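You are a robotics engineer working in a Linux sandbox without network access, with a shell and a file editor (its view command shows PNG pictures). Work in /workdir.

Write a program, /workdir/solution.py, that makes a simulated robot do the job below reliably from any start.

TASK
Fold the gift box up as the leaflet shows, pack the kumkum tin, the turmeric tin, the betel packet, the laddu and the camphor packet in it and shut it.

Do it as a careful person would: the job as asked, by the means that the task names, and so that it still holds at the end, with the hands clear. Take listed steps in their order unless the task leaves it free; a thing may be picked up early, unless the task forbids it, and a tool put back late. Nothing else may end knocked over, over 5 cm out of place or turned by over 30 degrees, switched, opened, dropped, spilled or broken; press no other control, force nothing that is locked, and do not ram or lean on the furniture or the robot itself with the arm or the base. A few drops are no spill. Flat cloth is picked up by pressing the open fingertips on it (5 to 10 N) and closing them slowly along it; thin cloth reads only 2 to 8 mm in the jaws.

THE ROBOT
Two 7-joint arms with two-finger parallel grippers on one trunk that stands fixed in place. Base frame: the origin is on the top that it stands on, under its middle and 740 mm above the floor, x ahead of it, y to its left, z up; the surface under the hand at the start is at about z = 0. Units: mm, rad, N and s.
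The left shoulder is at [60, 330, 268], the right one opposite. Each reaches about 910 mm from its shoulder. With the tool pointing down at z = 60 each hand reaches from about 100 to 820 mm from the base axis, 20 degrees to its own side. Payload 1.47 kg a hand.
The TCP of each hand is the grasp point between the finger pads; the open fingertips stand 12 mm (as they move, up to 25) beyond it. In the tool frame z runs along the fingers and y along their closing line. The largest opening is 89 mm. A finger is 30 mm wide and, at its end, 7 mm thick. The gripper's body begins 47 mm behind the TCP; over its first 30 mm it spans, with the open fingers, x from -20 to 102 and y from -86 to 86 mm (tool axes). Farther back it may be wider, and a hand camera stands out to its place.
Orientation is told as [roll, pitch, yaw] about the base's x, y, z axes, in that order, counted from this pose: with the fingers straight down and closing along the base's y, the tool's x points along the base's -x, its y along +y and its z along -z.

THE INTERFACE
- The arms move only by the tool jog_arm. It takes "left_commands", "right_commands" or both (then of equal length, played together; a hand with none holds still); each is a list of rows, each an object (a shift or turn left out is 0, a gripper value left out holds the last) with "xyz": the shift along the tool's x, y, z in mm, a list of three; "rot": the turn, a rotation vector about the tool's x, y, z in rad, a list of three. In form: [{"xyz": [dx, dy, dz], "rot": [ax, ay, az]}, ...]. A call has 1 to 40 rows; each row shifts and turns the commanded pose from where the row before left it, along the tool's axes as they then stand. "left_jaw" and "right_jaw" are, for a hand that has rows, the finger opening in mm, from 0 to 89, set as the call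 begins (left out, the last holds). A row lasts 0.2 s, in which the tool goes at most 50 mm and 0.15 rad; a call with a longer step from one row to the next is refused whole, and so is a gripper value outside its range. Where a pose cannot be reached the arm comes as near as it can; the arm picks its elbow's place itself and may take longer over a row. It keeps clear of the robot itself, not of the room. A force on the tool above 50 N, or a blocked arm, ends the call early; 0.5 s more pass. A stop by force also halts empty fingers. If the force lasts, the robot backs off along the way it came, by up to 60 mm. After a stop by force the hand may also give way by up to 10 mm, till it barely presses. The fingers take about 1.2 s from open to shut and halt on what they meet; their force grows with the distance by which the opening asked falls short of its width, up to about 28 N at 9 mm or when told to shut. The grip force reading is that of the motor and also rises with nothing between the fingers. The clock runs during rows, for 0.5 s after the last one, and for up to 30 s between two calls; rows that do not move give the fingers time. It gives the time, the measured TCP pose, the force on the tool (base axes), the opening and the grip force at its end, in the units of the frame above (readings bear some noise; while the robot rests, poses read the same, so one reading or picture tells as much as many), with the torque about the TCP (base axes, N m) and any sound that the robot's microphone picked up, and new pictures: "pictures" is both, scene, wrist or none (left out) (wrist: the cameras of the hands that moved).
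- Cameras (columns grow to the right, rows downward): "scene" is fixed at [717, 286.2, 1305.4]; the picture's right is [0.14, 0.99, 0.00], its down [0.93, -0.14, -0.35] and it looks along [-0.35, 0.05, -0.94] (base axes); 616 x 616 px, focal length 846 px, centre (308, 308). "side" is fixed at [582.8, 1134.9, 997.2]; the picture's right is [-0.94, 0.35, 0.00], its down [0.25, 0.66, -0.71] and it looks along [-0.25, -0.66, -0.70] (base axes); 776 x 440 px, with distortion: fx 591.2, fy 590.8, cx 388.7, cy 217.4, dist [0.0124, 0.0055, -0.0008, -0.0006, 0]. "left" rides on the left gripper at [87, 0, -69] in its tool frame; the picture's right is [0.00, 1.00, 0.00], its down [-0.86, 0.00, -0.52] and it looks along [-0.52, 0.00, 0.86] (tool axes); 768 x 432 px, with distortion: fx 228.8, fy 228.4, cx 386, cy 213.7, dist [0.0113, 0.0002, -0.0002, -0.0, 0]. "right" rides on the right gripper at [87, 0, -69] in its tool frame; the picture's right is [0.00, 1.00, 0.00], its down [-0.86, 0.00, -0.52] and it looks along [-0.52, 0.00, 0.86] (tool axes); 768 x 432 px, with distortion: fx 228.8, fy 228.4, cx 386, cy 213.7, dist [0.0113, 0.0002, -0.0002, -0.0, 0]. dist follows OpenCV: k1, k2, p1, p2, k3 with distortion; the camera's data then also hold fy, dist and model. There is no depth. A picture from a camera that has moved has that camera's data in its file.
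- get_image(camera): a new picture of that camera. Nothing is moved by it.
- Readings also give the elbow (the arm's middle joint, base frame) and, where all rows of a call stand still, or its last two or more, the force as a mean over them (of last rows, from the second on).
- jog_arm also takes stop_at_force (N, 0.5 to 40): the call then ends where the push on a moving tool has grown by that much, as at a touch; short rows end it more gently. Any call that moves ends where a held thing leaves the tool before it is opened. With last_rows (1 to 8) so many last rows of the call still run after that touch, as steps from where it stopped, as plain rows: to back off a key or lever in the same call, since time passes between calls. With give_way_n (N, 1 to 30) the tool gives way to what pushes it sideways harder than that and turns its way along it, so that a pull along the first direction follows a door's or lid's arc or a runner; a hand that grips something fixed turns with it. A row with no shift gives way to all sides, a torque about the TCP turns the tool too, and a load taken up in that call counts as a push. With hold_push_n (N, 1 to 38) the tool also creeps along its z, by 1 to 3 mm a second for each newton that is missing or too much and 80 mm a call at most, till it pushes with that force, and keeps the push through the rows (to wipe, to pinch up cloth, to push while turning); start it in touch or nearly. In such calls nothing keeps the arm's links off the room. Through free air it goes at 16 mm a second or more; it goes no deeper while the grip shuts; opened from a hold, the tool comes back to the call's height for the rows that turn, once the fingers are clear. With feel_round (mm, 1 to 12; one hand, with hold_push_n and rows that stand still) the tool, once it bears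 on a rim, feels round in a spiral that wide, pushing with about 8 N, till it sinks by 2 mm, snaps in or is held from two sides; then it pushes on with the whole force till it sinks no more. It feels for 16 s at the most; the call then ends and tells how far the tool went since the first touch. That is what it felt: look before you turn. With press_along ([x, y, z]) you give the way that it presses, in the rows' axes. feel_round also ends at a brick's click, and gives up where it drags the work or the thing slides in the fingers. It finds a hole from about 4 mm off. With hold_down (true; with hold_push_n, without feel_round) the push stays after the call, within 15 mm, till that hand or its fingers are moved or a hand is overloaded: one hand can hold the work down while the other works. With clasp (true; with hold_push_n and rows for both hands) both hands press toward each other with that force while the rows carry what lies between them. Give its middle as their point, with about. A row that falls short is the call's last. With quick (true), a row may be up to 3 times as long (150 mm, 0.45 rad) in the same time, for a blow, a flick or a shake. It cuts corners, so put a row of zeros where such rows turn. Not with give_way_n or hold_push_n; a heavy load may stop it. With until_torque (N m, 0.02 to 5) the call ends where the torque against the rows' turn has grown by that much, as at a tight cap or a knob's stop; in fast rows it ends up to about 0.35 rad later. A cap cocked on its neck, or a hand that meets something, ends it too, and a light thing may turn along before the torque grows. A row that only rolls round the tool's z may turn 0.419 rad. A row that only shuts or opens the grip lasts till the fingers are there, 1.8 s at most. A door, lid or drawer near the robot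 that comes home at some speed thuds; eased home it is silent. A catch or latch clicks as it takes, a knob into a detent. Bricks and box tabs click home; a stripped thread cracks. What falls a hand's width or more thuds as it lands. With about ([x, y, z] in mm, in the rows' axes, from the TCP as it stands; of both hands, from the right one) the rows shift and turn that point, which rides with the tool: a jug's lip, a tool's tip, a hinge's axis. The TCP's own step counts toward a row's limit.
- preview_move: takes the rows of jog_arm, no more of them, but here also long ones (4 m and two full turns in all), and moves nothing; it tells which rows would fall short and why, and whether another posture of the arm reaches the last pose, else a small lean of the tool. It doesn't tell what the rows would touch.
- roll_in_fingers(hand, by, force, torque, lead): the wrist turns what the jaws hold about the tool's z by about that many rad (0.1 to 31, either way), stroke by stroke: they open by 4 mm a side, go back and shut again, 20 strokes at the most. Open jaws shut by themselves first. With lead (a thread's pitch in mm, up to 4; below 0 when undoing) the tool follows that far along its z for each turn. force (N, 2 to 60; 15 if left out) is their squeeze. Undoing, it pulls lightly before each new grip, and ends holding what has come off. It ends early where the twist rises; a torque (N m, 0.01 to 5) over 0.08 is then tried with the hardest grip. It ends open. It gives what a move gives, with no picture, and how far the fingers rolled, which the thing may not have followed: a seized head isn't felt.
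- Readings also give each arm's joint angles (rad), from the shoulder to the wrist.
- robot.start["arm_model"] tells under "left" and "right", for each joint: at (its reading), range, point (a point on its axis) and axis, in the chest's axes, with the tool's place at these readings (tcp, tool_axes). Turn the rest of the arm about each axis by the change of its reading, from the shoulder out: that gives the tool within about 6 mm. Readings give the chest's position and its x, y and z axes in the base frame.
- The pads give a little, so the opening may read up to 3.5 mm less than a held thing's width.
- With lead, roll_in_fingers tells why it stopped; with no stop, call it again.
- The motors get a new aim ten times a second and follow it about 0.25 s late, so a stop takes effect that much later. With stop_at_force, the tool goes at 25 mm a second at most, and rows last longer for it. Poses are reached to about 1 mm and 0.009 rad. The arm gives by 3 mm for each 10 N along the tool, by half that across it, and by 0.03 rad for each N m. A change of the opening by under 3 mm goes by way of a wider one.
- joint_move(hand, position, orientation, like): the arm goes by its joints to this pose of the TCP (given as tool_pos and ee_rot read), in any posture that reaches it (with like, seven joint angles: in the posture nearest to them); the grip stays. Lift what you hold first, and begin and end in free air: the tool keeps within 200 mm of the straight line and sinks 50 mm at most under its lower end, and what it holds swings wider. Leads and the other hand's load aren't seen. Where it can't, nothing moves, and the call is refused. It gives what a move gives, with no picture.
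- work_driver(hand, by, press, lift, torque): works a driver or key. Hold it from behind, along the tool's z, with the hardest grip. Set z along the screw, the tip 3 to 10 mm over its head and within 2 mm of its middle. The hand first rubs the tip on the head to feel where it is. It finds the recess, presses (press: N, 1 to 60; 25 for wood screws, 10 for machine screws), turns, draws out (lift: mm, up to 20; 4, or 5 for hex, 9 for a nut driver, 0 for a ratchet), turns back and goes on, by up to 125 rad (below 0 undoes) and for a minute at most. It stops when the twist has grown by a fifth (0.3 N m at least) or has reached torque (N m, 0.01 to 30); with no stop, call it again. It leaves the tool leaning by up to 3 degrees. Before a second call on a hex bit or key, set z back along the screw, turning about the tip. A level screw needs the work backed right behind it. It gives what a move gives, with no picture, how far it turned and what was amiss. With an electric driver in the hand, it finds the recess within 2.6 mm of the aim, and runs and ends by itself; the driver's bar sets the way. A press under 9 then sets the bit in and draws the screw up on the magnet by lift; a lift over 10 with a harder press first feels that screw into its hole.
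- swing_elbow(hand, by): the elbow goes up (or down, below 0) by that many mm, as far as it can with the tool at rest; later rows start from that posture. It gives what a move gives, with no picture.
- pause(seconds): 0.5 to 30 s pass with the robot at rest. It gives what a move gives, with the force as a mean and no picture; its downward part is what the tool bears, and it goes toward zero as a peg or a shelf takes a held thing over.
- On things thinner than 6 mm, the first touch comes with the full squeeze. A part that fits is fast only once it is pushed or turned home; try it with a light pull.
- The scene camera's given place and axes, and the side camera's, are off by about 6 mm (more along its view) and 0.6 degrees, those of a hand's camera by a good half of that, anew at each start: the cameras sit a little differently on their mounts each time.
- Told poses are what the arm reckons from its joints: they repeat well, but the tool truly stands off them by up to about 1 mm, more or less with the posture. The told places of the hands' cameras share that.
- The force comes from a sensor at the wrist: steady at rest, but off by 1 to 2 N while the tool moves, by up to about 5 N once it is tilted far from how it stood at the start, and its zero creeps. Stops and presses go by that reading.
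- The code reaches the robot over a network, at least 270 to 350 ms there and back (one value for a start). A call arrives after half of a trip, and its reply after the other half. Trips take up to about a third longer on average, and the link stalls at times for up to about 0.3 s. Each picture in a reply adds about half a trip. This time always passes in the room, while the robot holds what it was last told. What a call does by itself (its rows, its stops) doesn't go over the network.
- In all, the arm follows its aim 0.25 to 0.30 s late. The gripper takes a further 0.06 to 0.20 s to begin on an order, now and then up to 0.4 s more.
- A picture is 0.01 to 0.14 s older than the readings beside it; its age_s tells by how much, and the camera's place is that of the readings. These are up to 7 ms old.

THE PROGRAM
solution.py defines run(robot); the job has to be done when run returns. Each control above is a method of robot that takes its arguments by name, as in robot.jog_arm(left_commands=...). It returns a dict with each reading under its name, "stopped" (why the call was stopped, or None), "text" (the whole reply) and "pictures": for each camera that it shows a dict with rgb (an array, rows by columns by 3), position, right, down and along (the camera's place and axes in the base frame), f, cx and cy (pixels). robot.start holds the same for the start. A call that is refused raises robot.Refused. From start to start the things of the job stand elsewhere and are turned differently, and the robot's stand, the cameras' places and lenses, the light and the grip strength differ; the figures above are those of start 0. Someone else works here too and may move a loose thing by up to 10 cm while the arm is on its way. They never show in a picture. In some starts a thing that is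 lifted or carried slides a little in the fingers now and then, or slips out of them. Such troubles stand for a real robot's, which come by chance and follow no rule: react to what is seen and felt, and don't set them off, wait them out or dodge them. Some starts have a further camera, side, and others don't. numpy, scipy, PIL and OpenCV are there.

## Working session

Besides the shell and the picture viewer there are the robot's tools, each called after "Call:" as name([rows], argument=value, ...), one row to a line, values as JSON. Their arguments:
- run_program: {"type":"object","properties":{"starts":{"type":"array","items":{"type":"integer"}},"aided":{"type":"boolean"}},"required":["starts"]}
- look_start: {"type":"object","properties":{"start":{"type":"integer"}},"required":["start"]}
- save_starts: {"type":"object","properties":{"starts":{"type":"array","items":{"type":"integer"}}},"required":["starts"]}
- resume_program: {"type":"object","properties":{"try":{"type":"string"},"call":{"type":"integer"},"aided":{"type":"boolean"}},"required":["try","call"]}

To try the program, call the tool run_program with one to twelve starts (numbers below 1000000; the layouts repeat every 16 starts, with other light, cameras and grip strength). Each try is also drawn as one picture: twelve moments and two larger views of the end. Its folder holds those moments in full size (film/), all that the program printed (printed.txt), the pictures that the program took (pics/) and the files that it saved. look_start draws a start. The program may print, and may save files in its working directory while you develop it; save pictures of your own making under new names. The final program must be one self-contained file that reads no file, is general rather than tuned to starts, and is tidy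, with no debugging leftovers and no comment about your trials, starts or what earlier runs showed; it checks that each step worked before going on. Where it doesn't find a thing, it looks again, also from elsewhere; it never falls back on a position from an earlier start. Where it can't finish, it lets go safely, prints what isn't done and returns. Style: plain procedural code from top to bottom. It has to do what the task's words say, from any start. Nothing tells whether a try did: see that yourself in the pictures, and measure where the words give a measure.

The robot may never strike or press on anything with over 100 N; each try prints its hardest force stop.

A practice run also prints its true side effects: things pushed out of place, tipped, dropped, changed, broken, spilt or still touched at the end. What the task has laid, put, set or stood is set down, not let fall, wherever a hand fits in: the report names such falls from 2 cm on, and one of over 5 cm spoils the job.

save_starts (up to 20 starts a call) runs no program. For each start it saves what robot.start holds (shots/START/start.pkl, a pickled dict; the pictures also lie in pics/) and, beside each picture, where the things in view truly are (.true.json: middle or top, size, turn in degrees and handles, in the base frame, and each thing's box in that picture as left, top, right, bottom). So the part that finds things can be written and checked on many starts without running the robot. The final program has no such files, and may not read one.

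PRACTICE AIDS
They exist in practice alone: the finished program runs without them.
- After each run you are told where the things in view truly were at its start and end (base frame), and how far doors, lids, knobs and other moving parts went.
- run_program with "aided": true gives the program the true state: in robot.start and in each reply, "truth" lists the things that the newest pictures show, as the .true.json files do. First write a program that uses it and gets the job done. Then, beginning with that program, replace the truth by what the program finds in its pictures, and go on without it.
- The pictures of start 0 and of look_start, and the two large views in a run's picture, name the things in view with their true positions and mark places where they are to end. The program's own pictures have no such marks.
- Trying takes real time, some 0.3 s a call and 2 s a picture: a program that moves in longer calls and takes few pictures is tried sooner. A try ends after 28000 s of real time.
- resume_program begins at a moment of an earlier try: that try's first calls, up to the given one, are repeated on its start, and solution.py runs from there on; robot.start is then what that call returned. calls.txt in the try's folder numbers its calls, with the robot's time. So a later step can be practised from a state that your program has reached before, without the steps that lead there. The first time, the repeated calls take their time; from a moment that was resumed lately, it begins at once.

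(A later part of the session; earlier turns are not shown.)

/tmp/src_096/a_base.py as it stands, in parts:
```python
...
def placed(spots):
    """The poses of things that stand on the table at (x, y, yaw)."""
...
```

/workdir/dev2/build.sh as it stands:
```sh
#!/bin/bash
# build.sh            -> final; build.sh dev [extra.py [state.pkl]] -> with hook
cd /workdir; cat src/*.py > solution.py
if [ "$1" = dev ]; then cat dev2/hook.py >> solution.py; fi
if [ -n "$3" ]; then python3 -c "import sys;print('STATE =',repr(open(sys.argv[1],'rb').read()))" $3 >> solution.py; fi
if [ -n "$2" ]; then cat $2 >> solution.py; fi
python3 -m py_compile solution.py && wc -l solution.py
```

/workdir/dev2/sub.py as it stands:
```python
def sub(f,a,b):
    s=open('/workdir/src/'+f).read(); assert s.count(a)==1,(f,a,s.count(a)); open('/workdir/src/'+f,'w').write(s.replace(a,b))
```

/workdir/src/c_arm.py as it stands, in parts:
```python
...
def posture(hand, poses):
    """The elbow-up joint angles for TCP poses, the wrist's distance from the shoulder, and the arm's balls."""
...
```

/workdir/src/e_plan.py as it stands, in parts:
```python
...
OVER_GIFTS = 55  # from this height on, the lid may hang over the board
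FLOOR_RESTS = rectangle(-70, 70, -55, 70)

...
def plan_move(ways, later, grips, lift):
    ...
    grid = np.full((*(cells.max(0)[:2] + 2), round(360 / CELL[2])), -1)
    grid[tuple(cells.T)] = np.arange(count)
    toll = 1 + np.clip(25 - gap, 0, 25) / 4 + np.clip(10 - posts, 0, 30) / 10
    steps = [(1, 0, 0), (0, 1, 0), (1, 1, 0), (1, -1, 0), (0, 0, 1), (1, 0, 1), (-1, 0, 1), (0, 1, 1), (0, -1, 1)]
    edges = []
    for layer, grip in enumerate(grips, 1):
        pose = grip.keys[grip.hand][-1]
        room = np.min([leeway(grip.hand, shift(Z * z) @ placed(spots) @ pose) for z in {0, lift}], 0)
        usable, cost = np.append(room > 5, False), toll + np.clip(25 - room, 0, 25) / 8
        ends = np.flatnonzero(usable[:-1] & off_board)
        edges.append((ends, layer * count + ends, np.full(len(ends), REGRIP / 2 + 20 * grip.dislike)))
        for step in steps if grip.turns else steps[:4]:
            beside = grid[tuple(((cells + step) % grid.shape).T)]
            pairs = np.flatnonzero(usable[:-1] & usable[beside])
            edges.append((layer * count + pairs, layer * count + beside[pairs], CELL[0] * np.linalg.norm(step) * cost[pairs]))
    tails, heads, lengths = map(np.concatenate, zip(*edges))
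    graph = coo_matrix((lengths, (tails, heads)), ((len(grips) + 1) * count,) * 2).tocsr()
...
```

```bash
cd /workdir; cat src/h_walls.py src/i_pack.py
```

```text
# ---------------------------------------------------------------- the front wall

FRONT_REACH = 109  # from the front hinge to the free edge of the inner wall
FRONT_DOUBT = {"front": range(0, 91, 6), "top": range(0, 91, 15), "inner": range(0, 91, 15)}


def tip_forward_path(s, facing):
    """With its camera to the front, the hand starts out leaning back."""
    grip = turn(X, 22 * min(facing, 0), (0, -38, 14)) @ on_side(s, -38, facing, 0, 14)
    return [turn(X, angle, (0, -WALL_Y, 0)) @ grip for angle in np.linspace(0, 50, 8)]


def tip_forward_ways():
    return [way(hand, tip_forward_path(s, facing)[::7], rests=[(-60, -140), (60, -140)], lifts=(-140, 140, -171, END_Y), s=s, facing=facing)
            for hand in HANDS for s in BOTH for facing in BOTH]


def tip_forward(choice):
    """Tips the box over its front hinge, so that the front panels are left standing off the table."""
    hand, path = choice.hand, tip_forward_path(choice.s, choice.facing)
    work(hand, [raised(path[0], 75)], jaw=44)
    work(hand, path[:1], pace=30)
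    pinch(hand, [], "a side")
    work(hand, path[1:], rest=10, holding=True)
    work(hand, path[-2::-1])
    let_go(hand)
    job.folds["front"] = 24
    look(hand, doubt={"front": range(0, 41, 4)})
    if job.folds["front"] < 16:
        raise Stuck("the front wall lies flat again")


def over_wall(x, z):
    return aim((x, -WALL_Y + 5, z), (0, 1))


def front_ways():
    ways = []
    for s in BOTH:
        x = 60 * s
        roller = [on_front(x, s, 125, 22, 0), on_front(x, s, 7, 100, 0), on_front(x, s, -24, 20, 0, 12), on_front(x, s, -16, 56, 44, -42)]
        prop = aim((-35 * s, 35, CARD), (0, 1), 44)
        ways += [way(hand, [*roller, on_front(x, s, z=8), on_front(x, s, z=75)], [prop] * 4 + [over_wall(-66 * s, 57)] * 2,
                     lifts=(-100, 100, -171, 0), s=s, prop=prop) for hand in HANDS]
    return ways


def roll_front(hand, s):
    """With one closed hand, raises the front wall and rolls its top and the inner wall over into the box."""
    def corner(out, z, lean=0, flank=7):
        return on_front(60 * s, s, out, z, 0, lean, flank)

    def at_edge(angle):
        below = 24 - 12 * (angle - 24) / 66
        return corner(FRONT_REACH * cos(angle) + 1.5 * sin(angle), 1.5 + FRONT_REACH * sin(angle) - below)

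    def over_top(angle):
        return corner(-7 * (angle - 90) / 90 + 39 * cos(angle) + 1.5 * sin(angle), 52.5 + 42.5 * sin(angle) - 1.5 * cos(angle))

    start = np.clip(job.folds["front"], 19, 60)
    outside = shift(-20 * Y) @ at_edge(start)
    work(hand, [raised(outside, 110)], jaw=0)
    work(hand, [outside], pace=20)
    work(hand, [at_edge(start)], pace=2, stop_at_force=2)
    work(hand, [at_edge(angle) for angle in np.linspace(start + 5, 90, 13)] + [over_top(angle) for angle in range(100, 171, 10)])
    work(hand, [corner(-6 - 36 * cos(angle), 55 - 36 * sin(angle), 0.27 * max(angle - 30, 0), -7) for angle in range(0, 76, 15)], pace=6)
    work(hand, [corner(-35, 30), corner(-40, 125)], pace=20)
    job.folds.update(front=49, top=50, inner=30)


def squeeze_front(hand, s):
    """Gathers the sprung front wall and inner wall between the fingers and presses them together."""
    def outer_pad(out, z, opening, lean=0):
        return on_front(60 * s, s, out, z, opening, lean, -opening / 2)

    work(hand, [raised(outer_pad(44, 0, 80), 125)], jaw=80)
    work(hand, [outer_pad(44, 29, 80)])
    work(hand, [outer_pad(51 * cos(angle) + 1.5, 29 + 51 * (sin(angle) - sin(51)), 80) for angle in np.linspace(51, 90, 7)], pace=8)
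    work(hand, [outer_pad(0, 41, 80, lean) for lean in range(-7, -43, -7)], rest=1)
    for opening in (62, 44):
        work(hand, [outer_pad(0, 42, opening, -42)], jaw=opening, rest=1)
    if reading(hand, "grip_width") > 50:
        raise Stuck("the inner wall is not bent far enough")
    upright = ((0, 42, -34), (1, 42, -27), (1.5, 42, -20), (3, 38, -17), (4, 34, -14), (7, 31, -9), (11, 29, -4), (17, 25, 0))
    work(hand, [outer_pad(out, z, 44, lean) for out, z, lean in upright], pace=4, rest=1)
    work(hand, [outer_pad(5, 22, 26)], jaw=26, pace=3, rest=1)
    work(hand, [outer_pad(3, 9, 26)], pace=4, rest=1)
    work(hand, [outer_pad(1.5, 8, 12)], jaw=0, pace=4, rest=30)
    if reading(hand, "grip_width") > 11:
        jog(hand, [], rest=30)
    if not 6 < reading(hand, "grip_width") < 12:
        raise Stuck("the inner wall does not lie against the front wall")


def click_front(hand, s):
    """One hand presses the wall top down while the other eases its pinch, so that the tabs slide into their slots."""
    prop = OTHER[hand]
    work(prop, [raised(aim_in_box(prop), 80)])
    work(prop, [over_wall(-66 * s, 80)], jaw=0, rest=2)
    press_down(prop, over_wall(-66 * s, 57), 35)
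    for pinches in (3, 2, 1, 0):
        for opening in (4, 7.2):
            jog(hand, [], jaw=opening, rest=3)
        work(hand, [on_front(60 * s, s, -5, 8, 26)], jaw=26, rest=2)
        if job.clicks >= 2 or pinches == 0:
            break
        work(hand, [on_front(60 * s, s, -4.5, 8, 12)], jaw=0, rest=20)
    work(hand, [on_front(60 * s, s, z=75), on_front(100 * s, s, z=110)])
    rise(prop)
    if job.clicks < 2:
        raise Stuck("the tabs did not click")


def fold_front(choice):
    """One hand pins the floor down while the other folds the double front wall."""
    hand, prop, s = choice.hand, OTHER[choice.hand], choice.s
    travel(hand, placed(job.spot) @ choice.keys[hand][0])
    travel(prop, placed(job.spot) @ choice.prop, jaw=44)
    press_down(prop, choice.prop, 28)
    look(hand)
    if job.folds["top"] + job.folds["inner"] < 60:
        roll_front(hand, s)
        look(hand)
    squeeze_front(hand, s)
    job.folds.update(front=90, top=72, inner=107)
    click_front(hand, s)
    settle({"front": 90, "top": 78, "inner": 101, ("side", 1): 90, ("side", -1): 90, ("ear", 1, -1): 90, ("ear", -1, -1): 90})
    look(hand)


# ---------------------------------------------------------------- the back wall, the lid's wings and its flap

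LID_REACH, FLAP_REACH = FLAP_Y - WALL_Y, END_Y - WALL_Y  # from the back hinge to the flap's hinge and to its edge
LID_DOUBT = {"back": range(10, 71, 5)}
FLAP_DOUBT = LID_DOUBT | {"flap": (0, 30, 58, 80)}


def tip_back_path(s):
    return [turn(-X, angle, (0, WALL_Y, 0)) @ on_front(50 * s, s) for angle in np.linspace(0, 55, 8)]


def tip_back_ways():
    return [way(hand, tip_back_path(s)[::7], rests=[(-60, 200), (60, 200)], lifts=(-140, 140, -WALL_Y, END_Y), s=s)
            for hand in HANDS for s in BOTH]


def tip_back(choice):
    """Tips the tray over its back hinge, so that the lid is left standing off the table."""
    hand, path = choice.hand, tip_back_path(choice.s)
    pinch_front(hand, 50 * choice.s, choice.s)
    work(hand, path[1:], rest=5, holding=True)
    work(hand, path[-2::-1])
    let_go(hand)
    job.folds["back"] = 15
    look(hand, doubt={"back": range(0, 31, 3)})
    if job.folds["back"] < 9:
        raise Stuck("the back wall lies flat again")


def on_flap(s, depth=55):
    """The grip on the upright lid, so deep below the flap's edge."""
    return aim((58 * s, WALL_Y, FLAP_REACH + 1.5 - depth), (s, 0), CARD)


def at_flap_edge(s, angle, gap=-1, below=None):
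    """An open hand with its rear finger behind the flap's edge, when the lid stands at this angle."""
    below = below or np.interp(angle, (20, 60), (30, 20))
    return aim((58 * s, WALL_Y + FLAP_REACH * cos(angle) + gap - 25, 1.5 + FLAP_REACH * sin(angle) - below), (s, 0), 50)


def raising_keys(s):
    """The hand on the tray, at side s, and the other hand as it raises the lid."""
    return [(on_front(50 * s, s), at_flap_edge(-s, angle, 12)) for angle in (np.clip(job.folds["back"], 12, 45), 50, 102)]


def raise_lid(hand, s, depth):
    """One hand holds the tray; the other catches the flap's edge, swings the back wall and lid upright and takes hold of them."""
    holder, start = OTHER[hand], np.clip(job.folds["back"], 12, 45)
    pinch_front(hand, 50 * s, s)
    travel(holder, placed(job.spot) @ at_flap_edge(-s, start, 12), jaw=50)
    work(holder, [at_flap_edge(-s, start, 12)], pace=30)
    work(holder, [at_flap_edge(-s, angle) for angle in np.linspace(start, 98, 16)], rest=3)
    job.folds.update(back=90)
    work(holder, [at_flap_edge(-s, 90, 0, 22), at_flap_edge(-s, 90, 0, depth - 3)])
    pinch(holder, [on_flap(-s, depth)], "the lid")


def on_wing(s, sideways, out, ahead, z=122):
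    """A closed hand beside wing s of the upright lid, its camera to the side or to the front."""
    point = (s * (WING_X + out), WALL_Y - ahead, z)
    return aim(point, (s, 0), 0, 34.4, (0, -1)) if sideways else aim(point, (0, -1), 0, 19, (0.28 * s, -0.17))


def wing_path(s, sideways, angles):
    across, along = (15, 6) if sideways else (7, 15)
    radii = np.interp(angles, (0, 60, 90, 125), (31, 33, 26, 33))
    return [on_wing(s, sideways, radius * cos(angle) + 1.5 * sin(angle) + across,
                    radius * sin(angle) - 1.5 * cos(angle) + along * np.interp(angle, (70, 110), (-1, 1)))
            for angle, radius in zip(angles, radii)]


def behind_wing(s, sideways):
    return shift((2 * s, 26 if sideways else 16, 0)) @ wing_path(s, sideways, [0])[0]


def wing_ways(wings):
    """On its way between the tray and the wing, the hand keeps more or less wide of the arm that holds the lid."""
    ways = []
    for s, sideways, wide in lattice(wings, (0, 1), (30, 100)).astype(int):
        detour = [on_front((50 + out) * s, s, 3, z) for out, z in ((0, 75), (wide, 130), (wide, 265))]
        descent = [shift(z * Z) @ behind_wing(s, sideways) for z in (140, 70, 0)]
        pairs = raising_keys(s) + [(pose, on_flap(-s)) for pose in (*detour[1:], *descent, *wing_path(s, sideways, [170]))]
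        ways += [way(hand, *zip(*pairs), lifts=(-140, 140, 0, END_Y), s=s, sideways=sideways, detour=detour) for hand in HANDS]
    return ways


def fold_wing(choice):
    """While the other hand holds the lid upright, this one sweeps a wing round to the front and well past square."""
    hand, holder, s, sideways = choice.hand, OTHER[choice.hand], choice.s, choice.sideways
    raise_lid(hand, s, 55)
    jog(hand, [], jaw=36, rest=2)
    work(hand, choice.detour)
    travel(hand, placed(job.spot) @ behind_wing(s, sideways), jaw=0)
    work(hand, [behind_wing(s, sideways)])
    work(hand, wing_path(s, sideways, [*np.linspace(0, 90, 7), *np.linspace(100, 170, 6)]), rest=16)
    work(hand, [*wing_path(s, sideways, [120]), on_wing(s, sideways, 35, 45), on_wing(s, sideways, 40, 70, 250)])
    travel(hand, placed(job.spot) @ choice.detour[2], jaw=50)
    work(hand, choice.detour[1:2])
    pinch_front(hand, 50 * s, s, 8, 50)
    jog(holder, [], jaw=50, rest=3)
    work(holder, [*(at_flap_edge(-s, angle) for angle in np.linspace(80, 44, 6)), at_flap_edge(-s, 42, 14)])
    job.folds.update({"back": 38, ("wing", s): 97})
    rise(holder)
    let_go(hand, 36)
    look(hand, holder, doubt=LID_DOUBT | {("wing", s): (0, 45, 97)})
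    if job.folds["wing", s] < 70:
        raise Stuck("a wing of the lid did not stay in")
    settle({("wing", s): 93})


def flap_path(s, moves):
    """The flap, held near its hinge, as the lid is laid back to each angle and the hand leans forward."""
    hinge = np.array([0, WALL_Y, LID_REACH + 1.5])
    return [shift(LID_REACH * np.array([0, cos(angle), sin(angle) - 1])) @ turn(X, lean, hinge) @ on_flap(s, 33) for angle, lean in moves]


def flap_ways():
    return [way(hand, *zip(*raising_keys(s), (on_front(50 * s, s), *flap_path(-s, [(22, 48)]))), lifts=(-140, 140, 0, END_Y), s=s)
            for hand in HANDS for s in BOTH]


def fold_flap(choice):
    """Holds the flap upright and lays the lid back under it, so that it is bent well past square."""
    hand, holder, s = choice.hand, OTHER[choice.hand], choice.s
    raise_lid(hand, s, 33)
    work(holder, flap_path(-s, [*np.linspace((90, 0), (25, 15), 8), *np.linspace((25, 15), (22, 48), 5)]), rest=7, holding=True)
    work(holder, flap_path(-s, np.linspace((22, 48), (45, 15), 6)))
    jog(holder, [], jaw=30, rest=2)
    jog(holder, [job.aims[holder] @ shift(-60 * Z)])
    job.folds.update(back=37, lid=4, flap=58)
    rise(holder)
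    let_go(hand, 36)
    look(hand, holder, doubt=FLAP_DOUBT)
    if job.folds["flap"] < 35:
        raise Stuck("the lid's flap did not stay in")


# ---------------------------------------------------------------- packing the gifts

SEEN = 0.5  # the score from which a gift counts as seen
GRIP_HEIGHT, OVER_WALLS = 4, 70  # of the fingertips: above a gift's foot, and above the table while carrying


def spot_gift(pictures, gift, near, reach):
    """Notes where the pictures show a gift, and tells whether they do."""
    spot, score = find_gift(pictures, gift, near, reach)
    job.gifts.pop(gift, None)
    if score > SEEN:
        job.gifts[gift] = spot
    return score > SEEN


def seek(gift):
    """Looks for the gifts from above the board, then from other places, till this one is seen."""
    board, box = job.board[:3, 3], placed(job.spot)[:3, 3]
    for hand, part in [(hand, part) for part in (0, 1, 0.5) for hand in sorted(HANDS, key=lambda hand: np.linalg.norm(BASE[hand] - board))]:
        if not overlook(hand, board + part * (box - board)):
            continue
        pictures = [take("scene"), take(hand)]
        spot, score = find_board(pictures)
        if score > 1.2:
            note_board(spot)
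        for other in GIFTS:
            if other not in job.packed:
                spot_gift(pictures, other, job.board[:3, 3], 130)
        if gift in job.gifts or spot_gift(pictures, gift, (board + box) / 2, np.linalg.norm(board - box) / 2 + 250):
            return
    raise Stuck(f"the {gift} cannot be found")


def finger_room(poses, opening, gift):
    """The gap that a hand keeps from the box and the other gifts as it comes down to each pose."""
    points = [box_rims(np.array([*job.spot, *(job.folds[name] for name in HINGES)]))[0]]
    points += [carried(gift_poses(spot[None])[0], gift_outline(other) + 18 * Z) for other, spot in job.gifts.items() if other != gift]
    points = np.concatenate(points)
    points = points[(points[:, 2] > 10) & (np.linalg.norm(points[:, :2] - job.gifts[gift][:2], axis=1) < 200)]
    fingers = [(x, s * (opening / 2 + 4 + max(-z, 0) / 2), z) for x in (-10, 0, 10) for s in BOTH for z in (16, 4, -8, -20)]
    balls, radii = np.concatenate([fingers, HAND_BALLS[1:4]]), np.append([5] * len(fingers), RADII[1:4])
    return np.min([(np.linalg.norm(carried(shift(z * Z) @ poses, balls)[:, :, None] - points, axis=-1) - radii[:, None]).min((1, 2), initial=99)
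                   for z in (0, 25, 50)], 0)


def best_grip(hand, gift):
    """The best grip that a hand has on a gift: its pose, the gift's measures between and along the fingers, and its leeway."""
    (length, width, _), frame = GIFTS[gift][0], gift_poses(job.gifts[gift][None])[0]
    yaws, leans = lattice(range(0, 360, 90 if "packet" in gift else 15), (0, 10, -10, 20, -20, 30, -30)).T
    spans = np.where(yaws % 180 == 90, width, length)
    poses = np.array([frame @ turn(Z, yaw) @ aim((0, 0, GRIP_HEIGHT + 13 * abs(sin(lean))), (0, 1), span, lean, (0, 1))
                      for yaw, lean, span in zip(yaws, leans, spans)])
    rooms = np.min([leeway(hand, poses), leeway(hand, shift(OVER_WALLS * Z) @ poses), ENOUGH + 2 * finger_room(poses, length + 12, gift)], 0)
    effort = np.abs(posture(hand, poses)[0][:, 6] - posture(hand, job.aims[hand])[0][6]) / 30
    best = np.argmax(np.minimum(rooms, 25) + np.minimum(rooms, ENOUGH) - 0.8 * np.abs(leans) - (length - spans) - effort)
    return SimpleNamespace(pose=poses[best], span=spans[best], depth=length + width - spans[best], room=rooms[best])


def in_place(gift, facing, span, depth):
    """The hand as it sets a gift into its place in the box, the fingers closing along the box."""
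    x, front = GIFTS[gift][2]
    return aim((x, front + depth / 2, CARD + GRIP_HEIGHT), (0, facing), span)


def pack_ways(gift):
    grips = {hand: best_grip(hand, gift) for hand in HANDS}
    best = min(max(grip.room for grip in grips.values()), ENOUGH + 10)
    return [way(hand, [in_place(gift, facing, grip.span, grip.depth)], dislike=2 * max(best - grip.room, 0), gift=gift, facing=facing)
            for hand, grip in grips.items() for facing in BOTH if grip.room > best - 20]


def reach_gift(hand, gift, end):
    """Brings the open hand down round a gift, after a close look at whether it is still there, and gives the grip."""
    grip = best_grip(hand, gift)
    for _ in range(4):
        hover = shift(OVER_WALLS * Z) @ grip.pose
        make_room(hand, [grip.pose, *sweep(hand, hover, raised(end, OVER_WALLS))])
        travel(hand, hover)
        jog(hand, [hover], jaw=grip.span + 16)
        if not spot_gift([take("scene"), take(hand)], gift, job.gifts[gift], 130):
            raise Stuck(f"the {gift} is no longer there")
        grip = best_grip(hand, gift)
        if grip.room < TOO_TIGHT:
            raise Stuck(f"the {hand} hand cannot get at the {gift}")
        offset, rotation = map(np.linalg.norm, difference(hover, shift(OVER_WALLS * Z) @ grip.pose))
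        if offset < 20 and rotation < 0.6:
            jog(hand, [shift(40 * Z) @ grip.pose], jaw=grip.span + 12, pace=20, rest=1)
            if not lower(hand, grip.pose):
                raise Stuck(f"the fingers met something above the {gift}")
            return grip
    raise Stuck(f"the {gift} does not keep still")


def lower(hand, pose, holding=False):
    """Goes down to a pose, stopping at a touch, and tells whether it came near it."""
    if jog(hand, [pose], pace=4, stop_at_force=4, holding=holding)["stopped"]:
        jog(hand, [shift(3 * Z) @ job.aims[hand]], holding=holding)
    return measured(hand)[2, 3] < pose[2, 3] + 11


def take_gently(hand, gift, span):
    """Shuts the jaws step by step till they hold a gift with the force that it bears."""
    force, opening = GIFTS[gift][1], span + 4 - GIFTS[gift][1] / 2
    while opening > span - 12 - force / 3:
        jog(hand, [], jaw=opening, rest=3)
        lack = force - reading(hand, "gripper_force")
        if lack < force / 4:
            return
        opening -= lack / 3.3
    raise Stuck(f"the {hand} hand missed the {gift}")


def holds(hand):
    return reading(hand, "gripper_force") > 1.5 and reading(hand, "grip_width") > 12


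def carry(hand, end):
    """Takes a gift to the place above a pose: just over the walls or, where the lid is in the way, over that."""
    for height in (OVER_WALLS, travel_height()):
        path = passage(hand, raised(end, height), height)[1]
        if not within(placed(job.spot) @ shift(175 * Y), path[:, :3, 3], 200, 125).any():
            break
    jog(hand, path, pace=35, holding=True)


def set_down(hand, pose):
    """Lowers a gift till it stands, and lets go of it."""
    jog(hand, [raised(pose, OVER_WALLS - 8)], pace=20, holding=True)
    if not lower(hand, shift(9 * Z) @ pose, holding=True):
        raise Stuck("something is in the way of a gift")
    jog(hand, [shift(-2 * Z) @ pose], pace=0.8, stop_at_force=1.5, holding=True)
    if not holds(hand):
        raise Stuck("a gift slipped before it stood")
    jog(hand, [], jaw=reading(hand, "grip_width") + 8, rest=2)
    jog(hand, [shift(30 * Z) @ job.aims[hand]], pace=10)
    rise(hand)


def pack_gift(choice):
    """Takes a gift from where it is and stands it in its place in the box; failing that, back where it was."""
    hand, gift = choice.hand, choice.gift
    grip = reach_gift(hand, gift, placed(job.spot) @ choice.keys[hand][0])
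    place = in_place(gift, choice.facing, grip.span, grip.depth)
    del job.gifts[gift]
    take_gently(hand, gift, grip.span)
    try:
        carry(hand, placed(job.spot) @ place)
        if not box_in_place(hand):
            raise Stuck("the box has been moved")
        set_down(hand, placed(job.spot) @ place)
    except Stuck:
        jog(hand, [], rest=2)
        if holds(hand):
            carry(hand, grip.pose)
            set_down(hand, grip.pose)
        raise
    job.packed.append(gift)
    job.gifts[gift] = np.array([*(placed(job.spot) @ place)[:2, 3], job.spot[2] + 90 * (grip.span < grip.depth)])
```

```bash
cd /workdir; cat src/j_shut.py src/z_run.py dev2/hook.py; cat dev2/mock.py
```

```text
# ---------------------------------------------------------------- shutting the lid

SHUT_DOUBT = {"back": range(30, 91, 5), "lid": range(0, 91, 5)}


def from_behind(y, z, lean=20):
    """A closed hand whose front edge is at (y, z), leaning back."""
    return aim((0, y, z), (0, 1), 0, lean, (0, 1), -15)


def from_ahead(y, z, lean=0):
    """A closed hand whose back edge is at (y, z), leaning forward."""
    return aim((0, y, z), (0, -1), 0, lean, (0, -1), -15)


def behind_lid(angle, gap=0):
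    return from_behind(WALL_Y + LID_REACH * cos(angle) + 2 + gap - 22 * sin(20), 1.5 + LID_REACH * sin(angle) - 22 * cos(20))


def over_lid(angle, reach=52):
    """On the lid, so far from its hinge, when it is open by this angle."""
    return from_behind(WALL_Y - reach * cos(angle) + 1.5 * sin(angle), 52.5 + reach * sin(angle) + 1.5 * cos(angle), min(20, angle - 8))


def shut_ways():
    backstop = from_ahead(-66, 40, 22)
    return [way(hand, [behind_lid(42, 20), behind_lid(70), over_lid(82), over_lid(27), over_lid(15), over_lid(-4)],
                [backstop] * 4 + [from_ahead(-50, 58), from_ahead(-130, 140)], lifts=(-100, 100, 0, FLAP_Y)) for hand in HANDS]


def shut_lid(choice):
    """One hand brings the lid over and down; the other keeps the tray from sliding, then tucks the flap in."""
    hand, helper = choice.hand, OTHER[choice.hand]
    hinge = carried(panel_poses(job.folds)["lid"], [(0, FLAP_Y, CARD / 2)])[0]
    start = np.clip(np.degrees(np.arctan2(hinge[2], hinge[1] - WALL_Y)) - 2, 25, 65)
    travel(hand, placed(job.spot) @ behind_lid(start, 20), jaw=0)
    work(hand, [behind_lid(start, 20)])
    travel(helper, placed(job.spot) @ from_ahead(-74, 40, 22), jaw=0)
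    work(helper, [from_ahead(-74, 40, 22), from_ahead(-66, 40, 22)], pace=30)
    work(hand, [behind_lid(angle) for angle in np.linspace(start, 70, 6)])
    work(hand, [from_behind(WALL_Y + reach * cos(angle) + 1.5, 1.5 + reach * sin(angle)) for angle, reach in np.linspace((72, 146), (92, 110), 6)])
    work(hand, [over_lid(angle, reach) for angle, reach in np.linspace((82, 57), (62, 54), 4)])
    work(hand, [over_lid(angle) for angle in np.linspace(58, 27, 10)])
    work(helper, [from_ahead(-88, 48, 15), from_ahead(-92, 80)])
    work(helper, [from_ahead(-39 - 42 * cos(angle) - 1.5 * sin(angle), 98 - 42 * sin(angle)) for angle in (29, 36, 43, 50, 58, 66, 72, 77)], pace=4)
    work(hand, [over_lid(angle) for angle in (25, 21, 18, 15)], rest=1)
    work(helper, [from_ahead(-75, 62), from_ahead(-130, 140)])
    work(hand, [over_lid(angle) for angle in (10, 5, 0, -4)], pace=3, stop_at_force=12)
    job.folds.update(back=90, lid=90, flap=90)
    work(hand, [over_lid(12), raised(over_lid(12), travel_height())])
    look(hand, helper, doubt=SHUT_DOUBT)
    if not lid_is_down():
        raise Stuck("the lid did not stay down")


def lid_is_down():
    return job.folds["back"] + job.folds["lid"] > 163


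def on_lid(facing, z):
    return aim((0, -30, z), facing)


def press_ways():
    return [way(hand, [on_lid(facing, WALL_H)], facing=facing) for hand in HANDS for facing in ((0, 1), (0, -1), (1, 0), (-1, 0))]


def press_lid(choice):
    """Presses the front of the lid home, flush with the walls."""
    hand = choice.hand
    work(hand, [on_lid(choice.facing, 95)], jaw=0, rest=4)
    work(hand, [on_lid(choice.facing, WALL_H + 1)], pace=4, rest=10, stop_at_force=12)
    rise(hand, height=180)
    look(hand, doubt=SHUT_DOUBT)
    if job.folds["back"] + job.folds["lid"] < 168:
        raise Stuck("the lid did not stay shut")
    settle({"back": 90, "lid": 90, "flap": 90})


# ---------------------------------------------------------------- the job

MOST_SETBACKS = 12


def next_step():
    """By what has been seen: the step that is due, its ways, the ways of the steps to come, and the hinges it turns."""
    folds = job.folds
    flat = [s for s in BOTH if folds["side", s] < HALF_UP]
    low = [s for s in BOTH if s not in flat and ("side", s) not in job.settled]
    ears = [name for name in HINGES if name[0] == "ear" and name not in job.settled]
    wings = [s for s in BOTH if ("wing", s) not in job.settled]
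    if low:
        return crease_side, crease_ways(low), [lift_ways([s]) for s in flat] + [front_ways()], SIDE_DOUBT
    if flat:
        return lift_side, lift_ways(flat), [crease_ways([s]) for s in flat] + [front_ways()] * (len(flat) == 1), SIDE_DOUBT
    if ears:
        return fold_ear, ear_ways(ears), [ear_ways([ear]) for ear in ears] + [front_ways()], dict.fromkeys(ears, (0, 30, 83))
    if folds["front"] < 16:
        return tip_forward, tip_forward_ways(), [front_ways()], {"front": range(0, 41, 4)}
    if "front" not in job.settled:
        return fold_front, front_ways(), [], FRONT_DOUBT
    if folds["back"] < 9:
        return tip_back, tip_back_ways(), [wing_ways([s]) for s in wings], {"back": range(0, 31, 3)}
    if wings:
        return fold_wing, wing_ways(wings), [wing_ways([s]) for s in wings] + [flap_ways()], LID_DOUBT | {("wing", s): (0, 45, 97) for s in wings}
    if folds["flap"] < 35:
        return fold_flap, flap_ways(), [shut_ways()], FLAP_DOUBT
    if waiting := [gift for gift in GIFTS if gift not in job.packed]:
        if waiting[0] not in job.gifts:
            seek(waiting[0])
        ways = [pack_ways(gift) for gift in waiting if gift in job.gifts]
        return pack_gift, ways[0], ways[1:] + [shut_ways()], {}
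    if not lid_is_down():
        return shut_lid, shut_ways(), [], SHUT_DOUBT
    return press_lid, press_ways(), [], SHUT_DOUBT


def free_hands():
    """Opens what the hands hold and lifts them: straight up, or else away from each other, or else into an easy posture."""
    for hand in sorted(HANDS, key=lambda hand: -measured(hand)[2, 3]):
        pose, width = measured(hand), reading(hand, "grip_width")
        radius, bearing, *_, roll = polar(hand, pose)
        away = shift(100 * unit((pose - measured(OTHER[hand]))[:3, 3] * (1, 1, 0))) @ pose
        easy = unpolar(hand, (np.clip(radius, 280, 550), bearing, HAND_LENGTH, 0, 0, np.clip(roll, -150, 150)))
        job.aims[hand] = pose
        for end in (pose, away, easy):
            with suppress(Stuck):
                jog(hand, [], jaw=width + 25 if width > 0.5 else 0, rest=2)
                jog(hand, [raised(end, travel_height())])
                break


def do_steps():
    """Does one step after another. After a failure it frees the hands, looks how things stand and goes on from there."""
    doubt, upset = {}, False
    while "lid" not in job.settled:
        try:
            if upset:
                take_stock(doubt)
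            job.way, upset = None, False
            action, ways, later, doubt = next_step()
            action(prepare(ways, later))
        except Stuck as trouble:
            free_hands()
            job.setbacks.append(job.way and job.way.name)
            if len(job.setbacks) > MOST_SETBACKS:
                raise
            print(f"Trying again, as {trouble}.")
            job.gifts, upset = {gift: job.gifts[gift] for gift in job.packed}, True


def run(robot):
    job.robot, job.readings = robot, dict(robot.start)
    job.aims = {hand: measured(hand) for hand in HANDS}
    job.mounts, job.mount_weight, job.untried_cameras = np.zeros(len(MOUNT_SPREAD)), np.diag(MOUNT_SPREAD ** -2.0), set(HANDS)
    job.spot, job.folds, job.settled = None, dict.fromkeys(HINGES, 0.0), {}
    job.gifts, job.packed, job.way, job.setbacks, job.clicks = {}, [], None, [], 0
    try:
        survey()
        do_steps()
    except Stuck as trouble:
        undone = ["fold the box"] * int(job.folds["flap"] < 35) + [f"pack the {gift}" for gift in GIFTS if gift not in job.packed]
        print(f"Gave up, as {trouble}. Not done: {', '.join(undone + ['shut the lid'])}.")



# ======== development hook
import pickle, time, sys, traceback, os
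np.set_printoptions(precision=1, suppress=True, linewidth=220)
DEV = SimpleNamespace(n=0, pic=0, truth={}, seen=set(), looks=[], verbose=True, t=0, watch=None)
TN = {"front": "front wall", "top": "wall top", "inner": "inner wall", "back": "back wall", "lid": "lid", "flap": "lid flap"}
for s_ in BOTH:
    w_ = "right" if s_ > 0 else "left"
    TN["side", s_], TN["wing", s_] = w_ + " side", w_ + " lid wing"
    for t_ in BOTH:
        TN["ear", s_, t_] = w_ + (" back" if t_ > 0 else " front") + " ear"
def short(n): return n[:2] if isinstance(n, str) else n[0][0] + "".join("+" if v > 0 else "-" for v in n[1:])
def dev_truth(r):
    t = r.get("truth")
    if t:
        for x in (t["things"] if isinstance(t, dict) else t):
            DEV.truth[x["name"]] = x; DEV.seen.add(x["name"])
class Spy:
    def __init__(s, robot): s.r, s.start, s.Refused = robot, robot.start, robot.Refused; dev_truth(robot.start)
    def __getattr__(s, name):
        def call(**k):
            DEV.n += 1
            try: r = getattr(s.r, name)(**k)
            except s.Refused as e:
                print(DEV.n, "REFUSED", name, str(e)[:200]); raise
            dev_truth(r); DEV.t = r.get("time_s", DEV.t)
            if name in ("jog_arm", "joint_move"):
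                h = k.get("hand") or ("left" if "left_commands" in k else "right")
                P = shift(r[h + "_tool_pos"]); P[:3, :3] = Rotation.from_euler("xyz", r[h + "_ee_rot"]).as_matrix() @ UPRIGHT
                B = np.linalg.inv(placed(job.spot)) if job.spot is not None else np.eye(4); w = r[h + "_grip_width"]
                extra = [l[:110] for l in r["text"].split("\n") if "heard" in l or "reach" in l or "would" in l]
                fr = [f.name for f in traceback.extract_stack()[:-1] if f.name not in ("jog", "work", "call", "<module>")][-2:]
                if DEV.watch and name == "jog_arm":
                    for cam in DEV.watch[0]:
                        DEV.n += 1; dev_truth(s.r.get_image(camera=OTHER[h] if cam == "other" else h if cam == "own" else cam))
                    extra.append(" ".join("%s=%.0f" % (short(n), DEV.truth["gift box " + TN[n]]["now"]) for n in DEV.watch[1] if "gift box " + TN[n] in DEV.seen))
                    extra.append(str((B @ [*DEV.truth["gift box"]["centre"], 1])[:3])); DEV.seen = set()
                print(" ", DEV.n, "%.0fs" % DEV.t, h[0], "/".join(fr), "tip", (B @ P @ [0, 0, fingertip(w), 1])[:3], "F", B[:3, :3] @ r[h + "_contact_force"], "w", w, "g", r[h + "_gripper_force"], (r["stopped"] or "")[:60], *extra)
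                DEV.last = r
            return r
        return call
_look, _locate, _prepare, _move_box, _run, _map_room, _plan_move = look, locate, prepare, move_box, run, map_room, plan_move
def true_state():
    g = DEV.truth.get("gift box")
    if not g: return None, {}
    return np.array([*g["centre"][:2], g["yaw"]]), {n: DEV.truth["gift box " + v]["now"] for n, v in TN.items() if "gift box " + v in DEV.seen}
def locate(pictures, doubt):
    t0 = time.process_time(); fit = _locate(pictures, doubt); ts, tf = true_state()
    DEV.looks.append(dict(pictures=[{k: (cv2.imencode(".png", v)[1] if k == "rgb" else v) for k, v in p.items() if k not in ("red", "green", "yellow", "light")} for p in pictures],
                          doubt=doubt, settled=dict(job.settled), spot=job.spot, folds=dict(job.folds), mounts=job.mounts, weight=job.mount_weight, truth=(ts, tf), n=DEV.n, things=dict(DEV.truth)))
    if fit is not None:
        err = "" if ts is None else "err %s" % np.append((fit.spot[:2] - ts[:2]) @ placed(ts)[:2, :2], wrap(fit.spot[2] - ts[2]))
        print("LOOK", DEV.n, [p["name"][0] for p in pictures], fit.spot, err, "share %.2f hits %d cpu %.1f" % (fit.share, fit.hits, time.process_time() - t0),
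              " ".join("%s=%.0f" % (short(n), v) + ("/%.0f" % tf[n] if n in tf else "") for n, v in fit.folds.items() if abs(v) > 3 or abs(tf.get(n, 0)) > 3))
    DEV.seen = set()
    return fit
def plan_move(ways, later, grips, lift):
    t0 = time.process_time(); g, route, room = _plan_move(ways, later, grips, lift)
    print("PLAN lift", lift, "room %.0f cpu %.1f" % (room, time.process_time() - t0), g and (g.hand, g.at, getattr(g, "s", 0), getattr(g, "facing", 0), len(route), route[0], route[-1]))
    return g, route, room
def prepare(ways, later=()):
    state = {k: v for k, v in vars(job).items() if k not in ("robot", "readings")}
    pickle.dump(state, open("state_%d.pkl" % DEV.n, "wb")); print("STATE", DEV.n, "%.0fs" % DEV.t)
    c = _prepare(ways, later)
    print("WAY", DEV.n, sys._getframe(1).f_locals.get("action", prepare).__name__, "room %.0f" % way_leeway(c, job.spot[None])[0], {k: v if isinstance(v, (str, tuple)) else int(v) for k, v in vars(c).items() if k not in ("keys", "rests", "lifts", "prop", "name", "detour")})
    return c
_find_gift = find_gift
def find_gift(pictures, gift, near, reach):
    spot, score = _find_gift(pictures, gift, near, reach); t = DEV.truth.get(gift)
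    if not DEV.looks or DEV.looks[-1]["n"] != DEV.n:
        DEV.looks.append(dict(pictures=[{k: (cv2.imencode(".png", v)[1] if k == "rgb" else v) for k, v in p.items() if k not in ("red", "green", "yellow", "light")} for p in pictures],
                              doubt={}, settled=dict(job.settled), spot=job.spot, folds=dict(job.folds), mounts=job.mounts, weight=job.mount_weight, truth=true_state(), n=DEV.n, things=dict(DEV.truth), board=job.board))
    print("LOOK", DEV.n, gift, spot, "score %.2f" % score, "" if spot is None or not t else "err %s z %.0f" % (np.append(spot[:2] - t["centre"][:2], (spot[2] - t["yaw"] + 90) % 180 - 90), t["centre"][2]))
    return spot, score
def map_room(*a):
    _map_room(*a); print("ROOM", *a[1:], job.table, job.walls)
def run(robot):
    try: (main if "main" in globals() else _run)(Spy(robot))
    finally:
        if DEV.truth.get("gift box"):
            B = np.linalg.inv(placed(true_state()[0])); print("END gifts", *[(B @ [*DEV.truth[g]["centre"], 1])[:3].round() for g in GIFTS if g in DEV.truth])
        pickle.dump(DEV.looks, open("looks.pkl", "wb")); print("END", DEV.n, "%.0fs" % DEV.t)
def restore(robot, state):
    vars(job).update(pickle.loads(state)); job.robot = robot
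    if not hasattr(job, "settled"): job.settled = {n: job.folds[n] for n in HINGES if n not in ("back", "lid", "flap")}
    if not hasattr(job, "gifts"): job.gifts, job.packed = {}, []
    job.readings = dict(robot.start) if "left_tool_pos" in robot.start else robot.pause(seconds=0.5)
import sys,time,pickle,glob,json
exec(''.join(open(f).read() for f in sorted(glob.glob('/workdir/src/*.py'))))
np.set_printoptions(precision=0,suppress=True,linewidth=200)
M=pickle.load(open('/workdir/dev/layouts.pkl','rb'))
log=[]
class Fake:
    class Refused(Exception): pass
    def __init__(s): s.P={h:job.aims[h] for h in HANDS}; s.w={h:89 for h in HANDS}; s.rows=0; s.calls=0
    def reply(s):
        r=dict(stopped=None,text='')
        for h in HANDS:
            r.update({h+'_tool_pos':s.P[h][:3,3],h+'_ee_rot':Rotation.from_matrix(s.P[h][:3,:3]@UPRIGHT).as_euler('xyz'),h+'_contact_force':np.zeros(3),h+'_grip_width':max(s.w[h],36),h+'_gripper_force':3.1*max(37-s.w[h],0)})
        return r
    def jog_arm(s,**k):
        s.calls+=1
        for h in HANDS:
            s.w[h]=k.get(h+'_jaw',s.w[h])
            for c in k.get(h+'_commands',[]):
                assert np.linalg.norm(c['xyz'])<=50 and np.linalg.norm(c['rot'])<=0.15
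                T=shift(c['xyz']); T[:3,:3]=Rotation.from_rotvec(c['rot']).as_matrix(); s.P[h]=s.P[h]@T; s.rows+=1
                m=margins(h,*posture(h,s.P[h]))
                if m.min()<-5: log.append('!%s%s'%(h[0],m))
        return s.reply()
    def joint_move(s,hand,position,orientation,like):
        s.calls+=1; s.P[hand]=shift(position); s.P[hand][:3,:3]=Rotation.from_euler('xyz',orientation).as_matrix()@UPRIGHT; return s.reply()
def take(name): return None
def look(*a,**k): pass
def find_board(p): return None,0
def find_gift(p,gift,near,reach): return G[gift],1
_approach=approach
def approach(c,onward=()):
    if hasattr(c,'gift'): return _approach(c)
    job.aims[c.hand]=job.robot.P[c.hand]=raised(placed(job.spot)@c.keys[c.hand][0],110); return True
def move_box(g,route,lift):
    log.append('%s(%s%s n%d>%s)'%('CARRY' if lift else 'move',g.hand[0],g.at[:2],len(route),np.array([*route[-1][:2],wrap(route[-1][2])]))); job.spot=route[-1]
    if g.at=='side': job.folds['side',g.s]=max(job.folds['side',g.s],50)
def mk(name,upd,fin):
    def f(c):
        log.append('%s:%s%.0f'%(name,c.hand[0],way_leeway(c,job.spot[None])[0])); (settle if fin else job.folds.update)(upd(c))
        if name=='ear':
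            b=placed(job.spot)@turn(Z,c.s*c.t*7,(c.s*SIDE_X,c.t*61,0)); job.spot=np.array([*b[:2,3],heading(b[:3,0])])
    return f
lift_side=mk('lift',lambda c:{('side',c.s):50},0); crease_side=mk('crease',lambda c:{('side',c.s):88},1); fold_ear=mk('ear',lambda c:{('ear',c.s,c.t):83},1)
tip_forward=mk('tipf',lambda c:{'front':24},0); fold_front=mk('FRONT',lambda c:dict(front=90,top=72,inner=107),1); tip_back=mk('tipb',lambda c:{'back':15},0)
fold_wing=mk('WING',lambda c:job.folds.update(back=38) or {('wing',c.s):93},1); fold_flap=mk('FLAP',lambda c:{'back':37,'flap':58},0); shut_lid=mk('SHUT',lambda c:{'lid':90,'back':90},0); press_lid=mk('press',lambda c:{'lid':90},1)
_pack=pack_gift
def pack_gift(c):
    g=best_grip(c.hand,c.gift); log.append('%s:%s%.0f/%.0f%s'%(c.gift[:3],c.hand[0],way_leeway(c,job.spot[None])[0],g.room,'' if g.pose[2,2]<-.999 else 'L%.0f'%np.degrees(np.arccos(-g.pose[2,2])))); _pack(c)
def free_hands(): raise Stuck('no room')
for i in map(int,sys.argv[1:]):
    m=M[i%16]; vars(job).update(pickle.load(open('/workdir/dev2/rooms.pkl','rb'))[i]); t=time.time(); log=[]; G={}
    for j in (i%16,i%16+16):
        for f in glob.glob('/workdir/shots/%d/pics/*.true.json'%j):
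            T=json.load(open(f)); T=T['things'] if isinstance(T,dict) else T
            G.update({x['name']:np.array([*x['centre'][:2],x['yaw']]) for x in T if x['name'] in GIFTS})
    job.spot,job.folds=m['box'].copy(),dict.fromkeys(HINGES,0.); job.aims={h:unpolar(h,(300,0,570,0,0,0)) for h in HANDS}
    job.settled,job.setbacks,job.way,job.gifts,job.packed,job.untried_cameras,job.clicks={},[],None,{},[],set(),0
    job.robot=Fake(); job.readings=job.robot.reply()
    try: do_steps()
    except Stuck as e: log.append('STUCK %s'%e)
    print(i,'t%.0f'%(time.time()-t),'calls',job.robot.calls,'rows',job.robot.rows,' '.join(log)[:900],flush=True)
```

```bash
cd /workdir; python3 - <<'E'
exec(open('dev2/sub.py').read())
sub('src/e_plan.py','''        usable, cost = np.append(room > 5, False)''','''        if grip.at == "floor":
            room = np.minimum(room, posture(grip.hand, placed(spots) @ pose)[1] - PRESSING_SPAN)
        usable, cost = np.append(room > 5, False)''')
sub('src/e_plan.py','''FLOOR_RESTS = ''','''PRESSING_SPAN = 270  # an arm that is folded tighter than this cannot draw along under pressure
FLOOR_RESTS = ''')
E
(timeout 280 python3 dev2/mock.py 2 7 4 0 > /tmp/m1.txt 2>&1 &); timeout 280 python3 dev2/mock.py 5 8 1 12 > /tmp/m2.txt 2>&1; sleep 5; cat /tmp/m1.txt /tmp/m2.txt | cut -c1-700
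```

```text
2 t55 calls 84 rows 398 move(rfl n6>[162.   1. -82.]) lift:l28 crease:r12 lift:r16 crease:r12 ear:l57 ear:r29 move(lsi n17>[ 273. -124. -164.]) ear:r74 ear:l26 tipf:r51 FRONT:l20 tipb:r78 move(rfr n15>[311.  63. 158.]) WING:l18 move(rfr n6>[ 251.   48. -172.]) WING:l27 FLAP:l43 kum:r97/34 tur:r66/34 bet:l102/35L20 lad:l105/26L10 cam:l82/23 move(rfr n3>[ 281.   18. -172.]) SHUT:r43 press:l131
7 t36 calls 83 rows 403 move(rfl n3>[159. -47. -93.]) lift:r25 crease:r31 lift:l10 crease:l10 ear:r56 ear:l20 move(rsi n16>[ 269. -134. -176.]) ear:l62 ear:l31 tipf:l47 move(rsi n7>[ 228.  -84. -168.]) FRONT:l24 tipb:r31 move(rfr n7>[ 288.  -24. -176.]) WING:l19 WING:l20 FLAP:l42 kum:r68/29L20 tur:r88/30L10 bet:r87/58 lad:r104/49 cam:r80/47 SHUT:r43 press:r98
4 t32 calls 109 rows 640 lift:l11 move(rsi n49>[ 352. -206.   84.]) crease:r38 lift:l26 crease:r28 ear:l45 ear:r43 ear:l21 ear:l10 move(rsi n4>[ 369. -221.   61.]) tipf:r42 FRONT:r25 tipb:r53 WING:r37 move(rfr n8>[ 444. -236.  114.]) WING:l26 FLAP:l26 move(rsi n12>[ 369. -131. -172.]) kum:l73/68 tur:l94/97 bet:l37/39 lad:l93/80 cam:l58/105 SHUT:r20 press:l43
5 t20 calls 89 rows 509 move(lfl n8>[ 302. -132.   90.]) lift:l42 crease:l42 lift:l42 crease:l42 ear:l42 ear:r46 ear:r67 ear:l14 move(rsi n17>[ 272.  -39. -158.]) tipf:r35 FRONT:l26 move(rfr n4>[ 287.   -9. -172.]) tipb:r26 WING:l19 WING:l30 FLAP:l33 kum:r33/69 tur:r33/82 bet:r33/31L10 lad:r33/29 cam:r33/27L20 SHUT:r27 press:r33
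8 t43 calls 82 rows 463 move(rfl n5>[ 269.  318. -127.]) lift:l17 move(lsi n17>[329. 213. 128.]) crease:r22 lift:r16 crease:r34 ear:r39 ear:l39 ear:l33 move(rsi n3>[354. 201. 129.]) ear:r25 tipf:l21 move(rsi n4>[329. 200. 120.]) FRONT:l26 tipb:l47 move(lfr n7>[419. 245. 120.]) WING:l39 move(rsi n13>[404. 215.  30.]) WING:r41 FLAP:r43 kum:l86/27 tur:l60/51 bet:l50/60 lad:l87/82 cam:l35/136 move(rfr n5>[344. 230.   8.]) SHUT:l38 press:r94
1 t33 calls 82 rows 455 lift:l47 crease:l54 lift:l40 crease:l30 ear:l41 ear:r56 move(rsi n14>[338. 229. 128.]) ear:l42 ear:r10 move(rsi n5>[314. 228. 136.]) tipf:l25 move(rsi n2>[329. 228. 128.]) FRONT:l13 tipb:l40 move(lfr n4>[374. 273. 128.]) WING:l34 move(lsi n13>[404. 243.  38.]) WING:r28 FLAP:r28 kum:l78/91 tur:l57/71 bet:l68/60 lad:l98/79 cam:l54/39L20 move(rfr n7>[329. 243.   8.]) SHUT:l37 press:r87
12 t31 calls 81 rows 430 lift:l36 move(lsi n18>[336. 236. 116.]) crease:l40 lift:l12 move(rsi n3>[336. 206. 124.]) crease:r35 ear:l35 ear:l74 ear:r14 move(rsi n5>[357. 207. 125.]) ear:r23 tipf:l22 FRONT:l11 tipb:l50 WING:l13 move(rsi n14>[408. 221.  34.]) WING:r37 FLAP:r37 kum:l89/82 tur:l29/89 bet:l49/58 lad:l63/79 cam:l36/113 move(rfr n5>[363. 251.  12.]) SHUT:l37 press:r72
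Traceback (most recent call last):
  File "<stdin>", line 2, in <module>
  File "<string>", line 2, in sub
FileNotFoundError: [Errno 2] No such file or directory: '/workdir/src/src/e_plan.py'
```

```bash
cd /workdir; python3 - <<'E'
exec(open('dev2/sub.py').read())
sub('e_plan.py','''        usable, cost = np.append(room > 5, False)''','''        if grip.at == "floor":
            room = np.minimum(room, posture(grip.hand, placed(spots) @ pose)[1] - PRESSING_SPAN)
        usable, cost = np.append(room > 5, False)''')
sub('e_plan.py','''FLOOR_RESTS = ''','''PRESSING_SPAN = 270  # an arm that is folded tighter than this cannot draw along under pressure
FLOOR_RESTS = ''')
E
(timeout 280 python3 dev2/mock.py 2 0 > /tmp/m1.txt 2>&1 &); timeout 280 python3 dev2/mock.py 7 8 > /tmp/m2.txt 2>&1; sleep 15; cat /tmp/m1.txt /tmp/m2.txt | cut -c1-300
```

```text
2 t58 calls 84 rows 398 move(lfl n6>[162.   1. -82.]) lift:l28 crease:r12 lift:r16 crease:r12 ear:l57 ear:r29 move(lsi n17>[ 273. -124. -164.]) ear:r74 ear:l26 tipf:r51 FRONT:l20 tipb:r78 move(rfr n15>[311.  63. 158.]) WING:l18 move(rfr n6>[ 251.   48. -172.]) WING:l27 FLAP:l43 kum:r97/34 tur:r66/34

7 t40 calls 83 rows 403 move(lfl n3>[159. -47. -93.]) lift:l26 crease:r31 lift:l10 crease:l10 ear:r56 ear:l20 move(rsi n16>[ 269. -134. -176.]) ear:l62 ear:l31 tipf:l47 move(rsi n7>[ 228.  -84. -168.]) FRONT:l24 tipb:r31 move(rfr n7>[ 288.  -24. -176.]) WING:l19 WING:l20 FLAP:l42 kum:r68/29L20 tur:r
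8 t40 calls 82 rows 463 move(rfl n5>[ 269.  318. -127.]) lift:l17 move(lsi n17>[329. 213. 128.]) crease:r22 lift:r16 crease:r34 ear:r39 ear:l39 ear:l33 move(rsi n3>[354. 201. 129.]) ear:r25 tipf:l21 move(rsi n4>[329. 200. 120.]) FRONT:l26 tipb:l47 move(lfr n7>[419. 245. 120.]) WING:l39 move(rsi n13>
```

```bash
cd /workdir; cat /tmp/m1.txt | tr -d '\000' | cut -c1-400; dev2/build.sh dev; (timeout 500 python3 dev2/mock.py 0 13 4 5 > /tmp/m3.txt 2>&1 &)
```

```text
2 t58 calls 84 rows 398 move(lfl n6>[162.   1. -82.]) lift:l28 crease:r12 lift:r16 crease:r12 ear:l57 ear:r29 move(lsi n17>[ 273. -124. -164.]) ear:r74 ear:l26 tipf:r51 FRONT:l20 tipb:r78 move(rfr n15>[311.  63. 158.]) WING:l18 move(rfr n6>[ 251.   48. -172.]) WING:l27 FLAP:l43 kum:r97/34 tur:r66/34 bet:l102/35L20 lad:l105/26L10 cam:l82/23 move(rfr n3>[ 281.   18. -172.]) SHUT:r43 press:l131
0 t42 calls 81 rows 464 lift:r3 move(rsi n25>[235. 180.  56.]) crease:r33 lift:l23 crease:r45 ear:r50 ear:r44 move(rsi n12>[245. 105. 130.]) ear:l42 move(rsi n22>[200.  92. -19.]) ear:l78 move(rsi n4>[219. 108. -12.]) tipf:l3 move(rsi n3>[204.  93. -19.]) FRONT:r7 tipb:l29 CARRY(lsi n38>[354. 213. 123.]) WING:l30 move(rsi n17>[339. 153.  18.]) WING:r13 FLAP:r21 kum:l55/30 tur:l29/27 bet:l60/60 lad
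0 t50 calls 81 rows 464 lift:r3 move(rsi n25>[235. 180.  56.]) crease:r33 lift:l23 crease:r45 ear:r50 ear:r44 move(rsi n12>[245. 105. 130.]) ear:l42 move(rsi n22>[200.  92. -19.]) ear:l78 move(rsi n4>[219. 108. -12.]) tipf:l3 move(rsi n3>[204.  93. -19.]) FRONT:r7 tipb:l29 CARRY(lsi n38>[354. 213. 123.]) WING:l30 move(rsi n17>[339. 153.  18.]) WING:r13 FLAP:r21 kum:l55/30 tur:l29/27 bet:l60/60 lad
2020 solution.py
```

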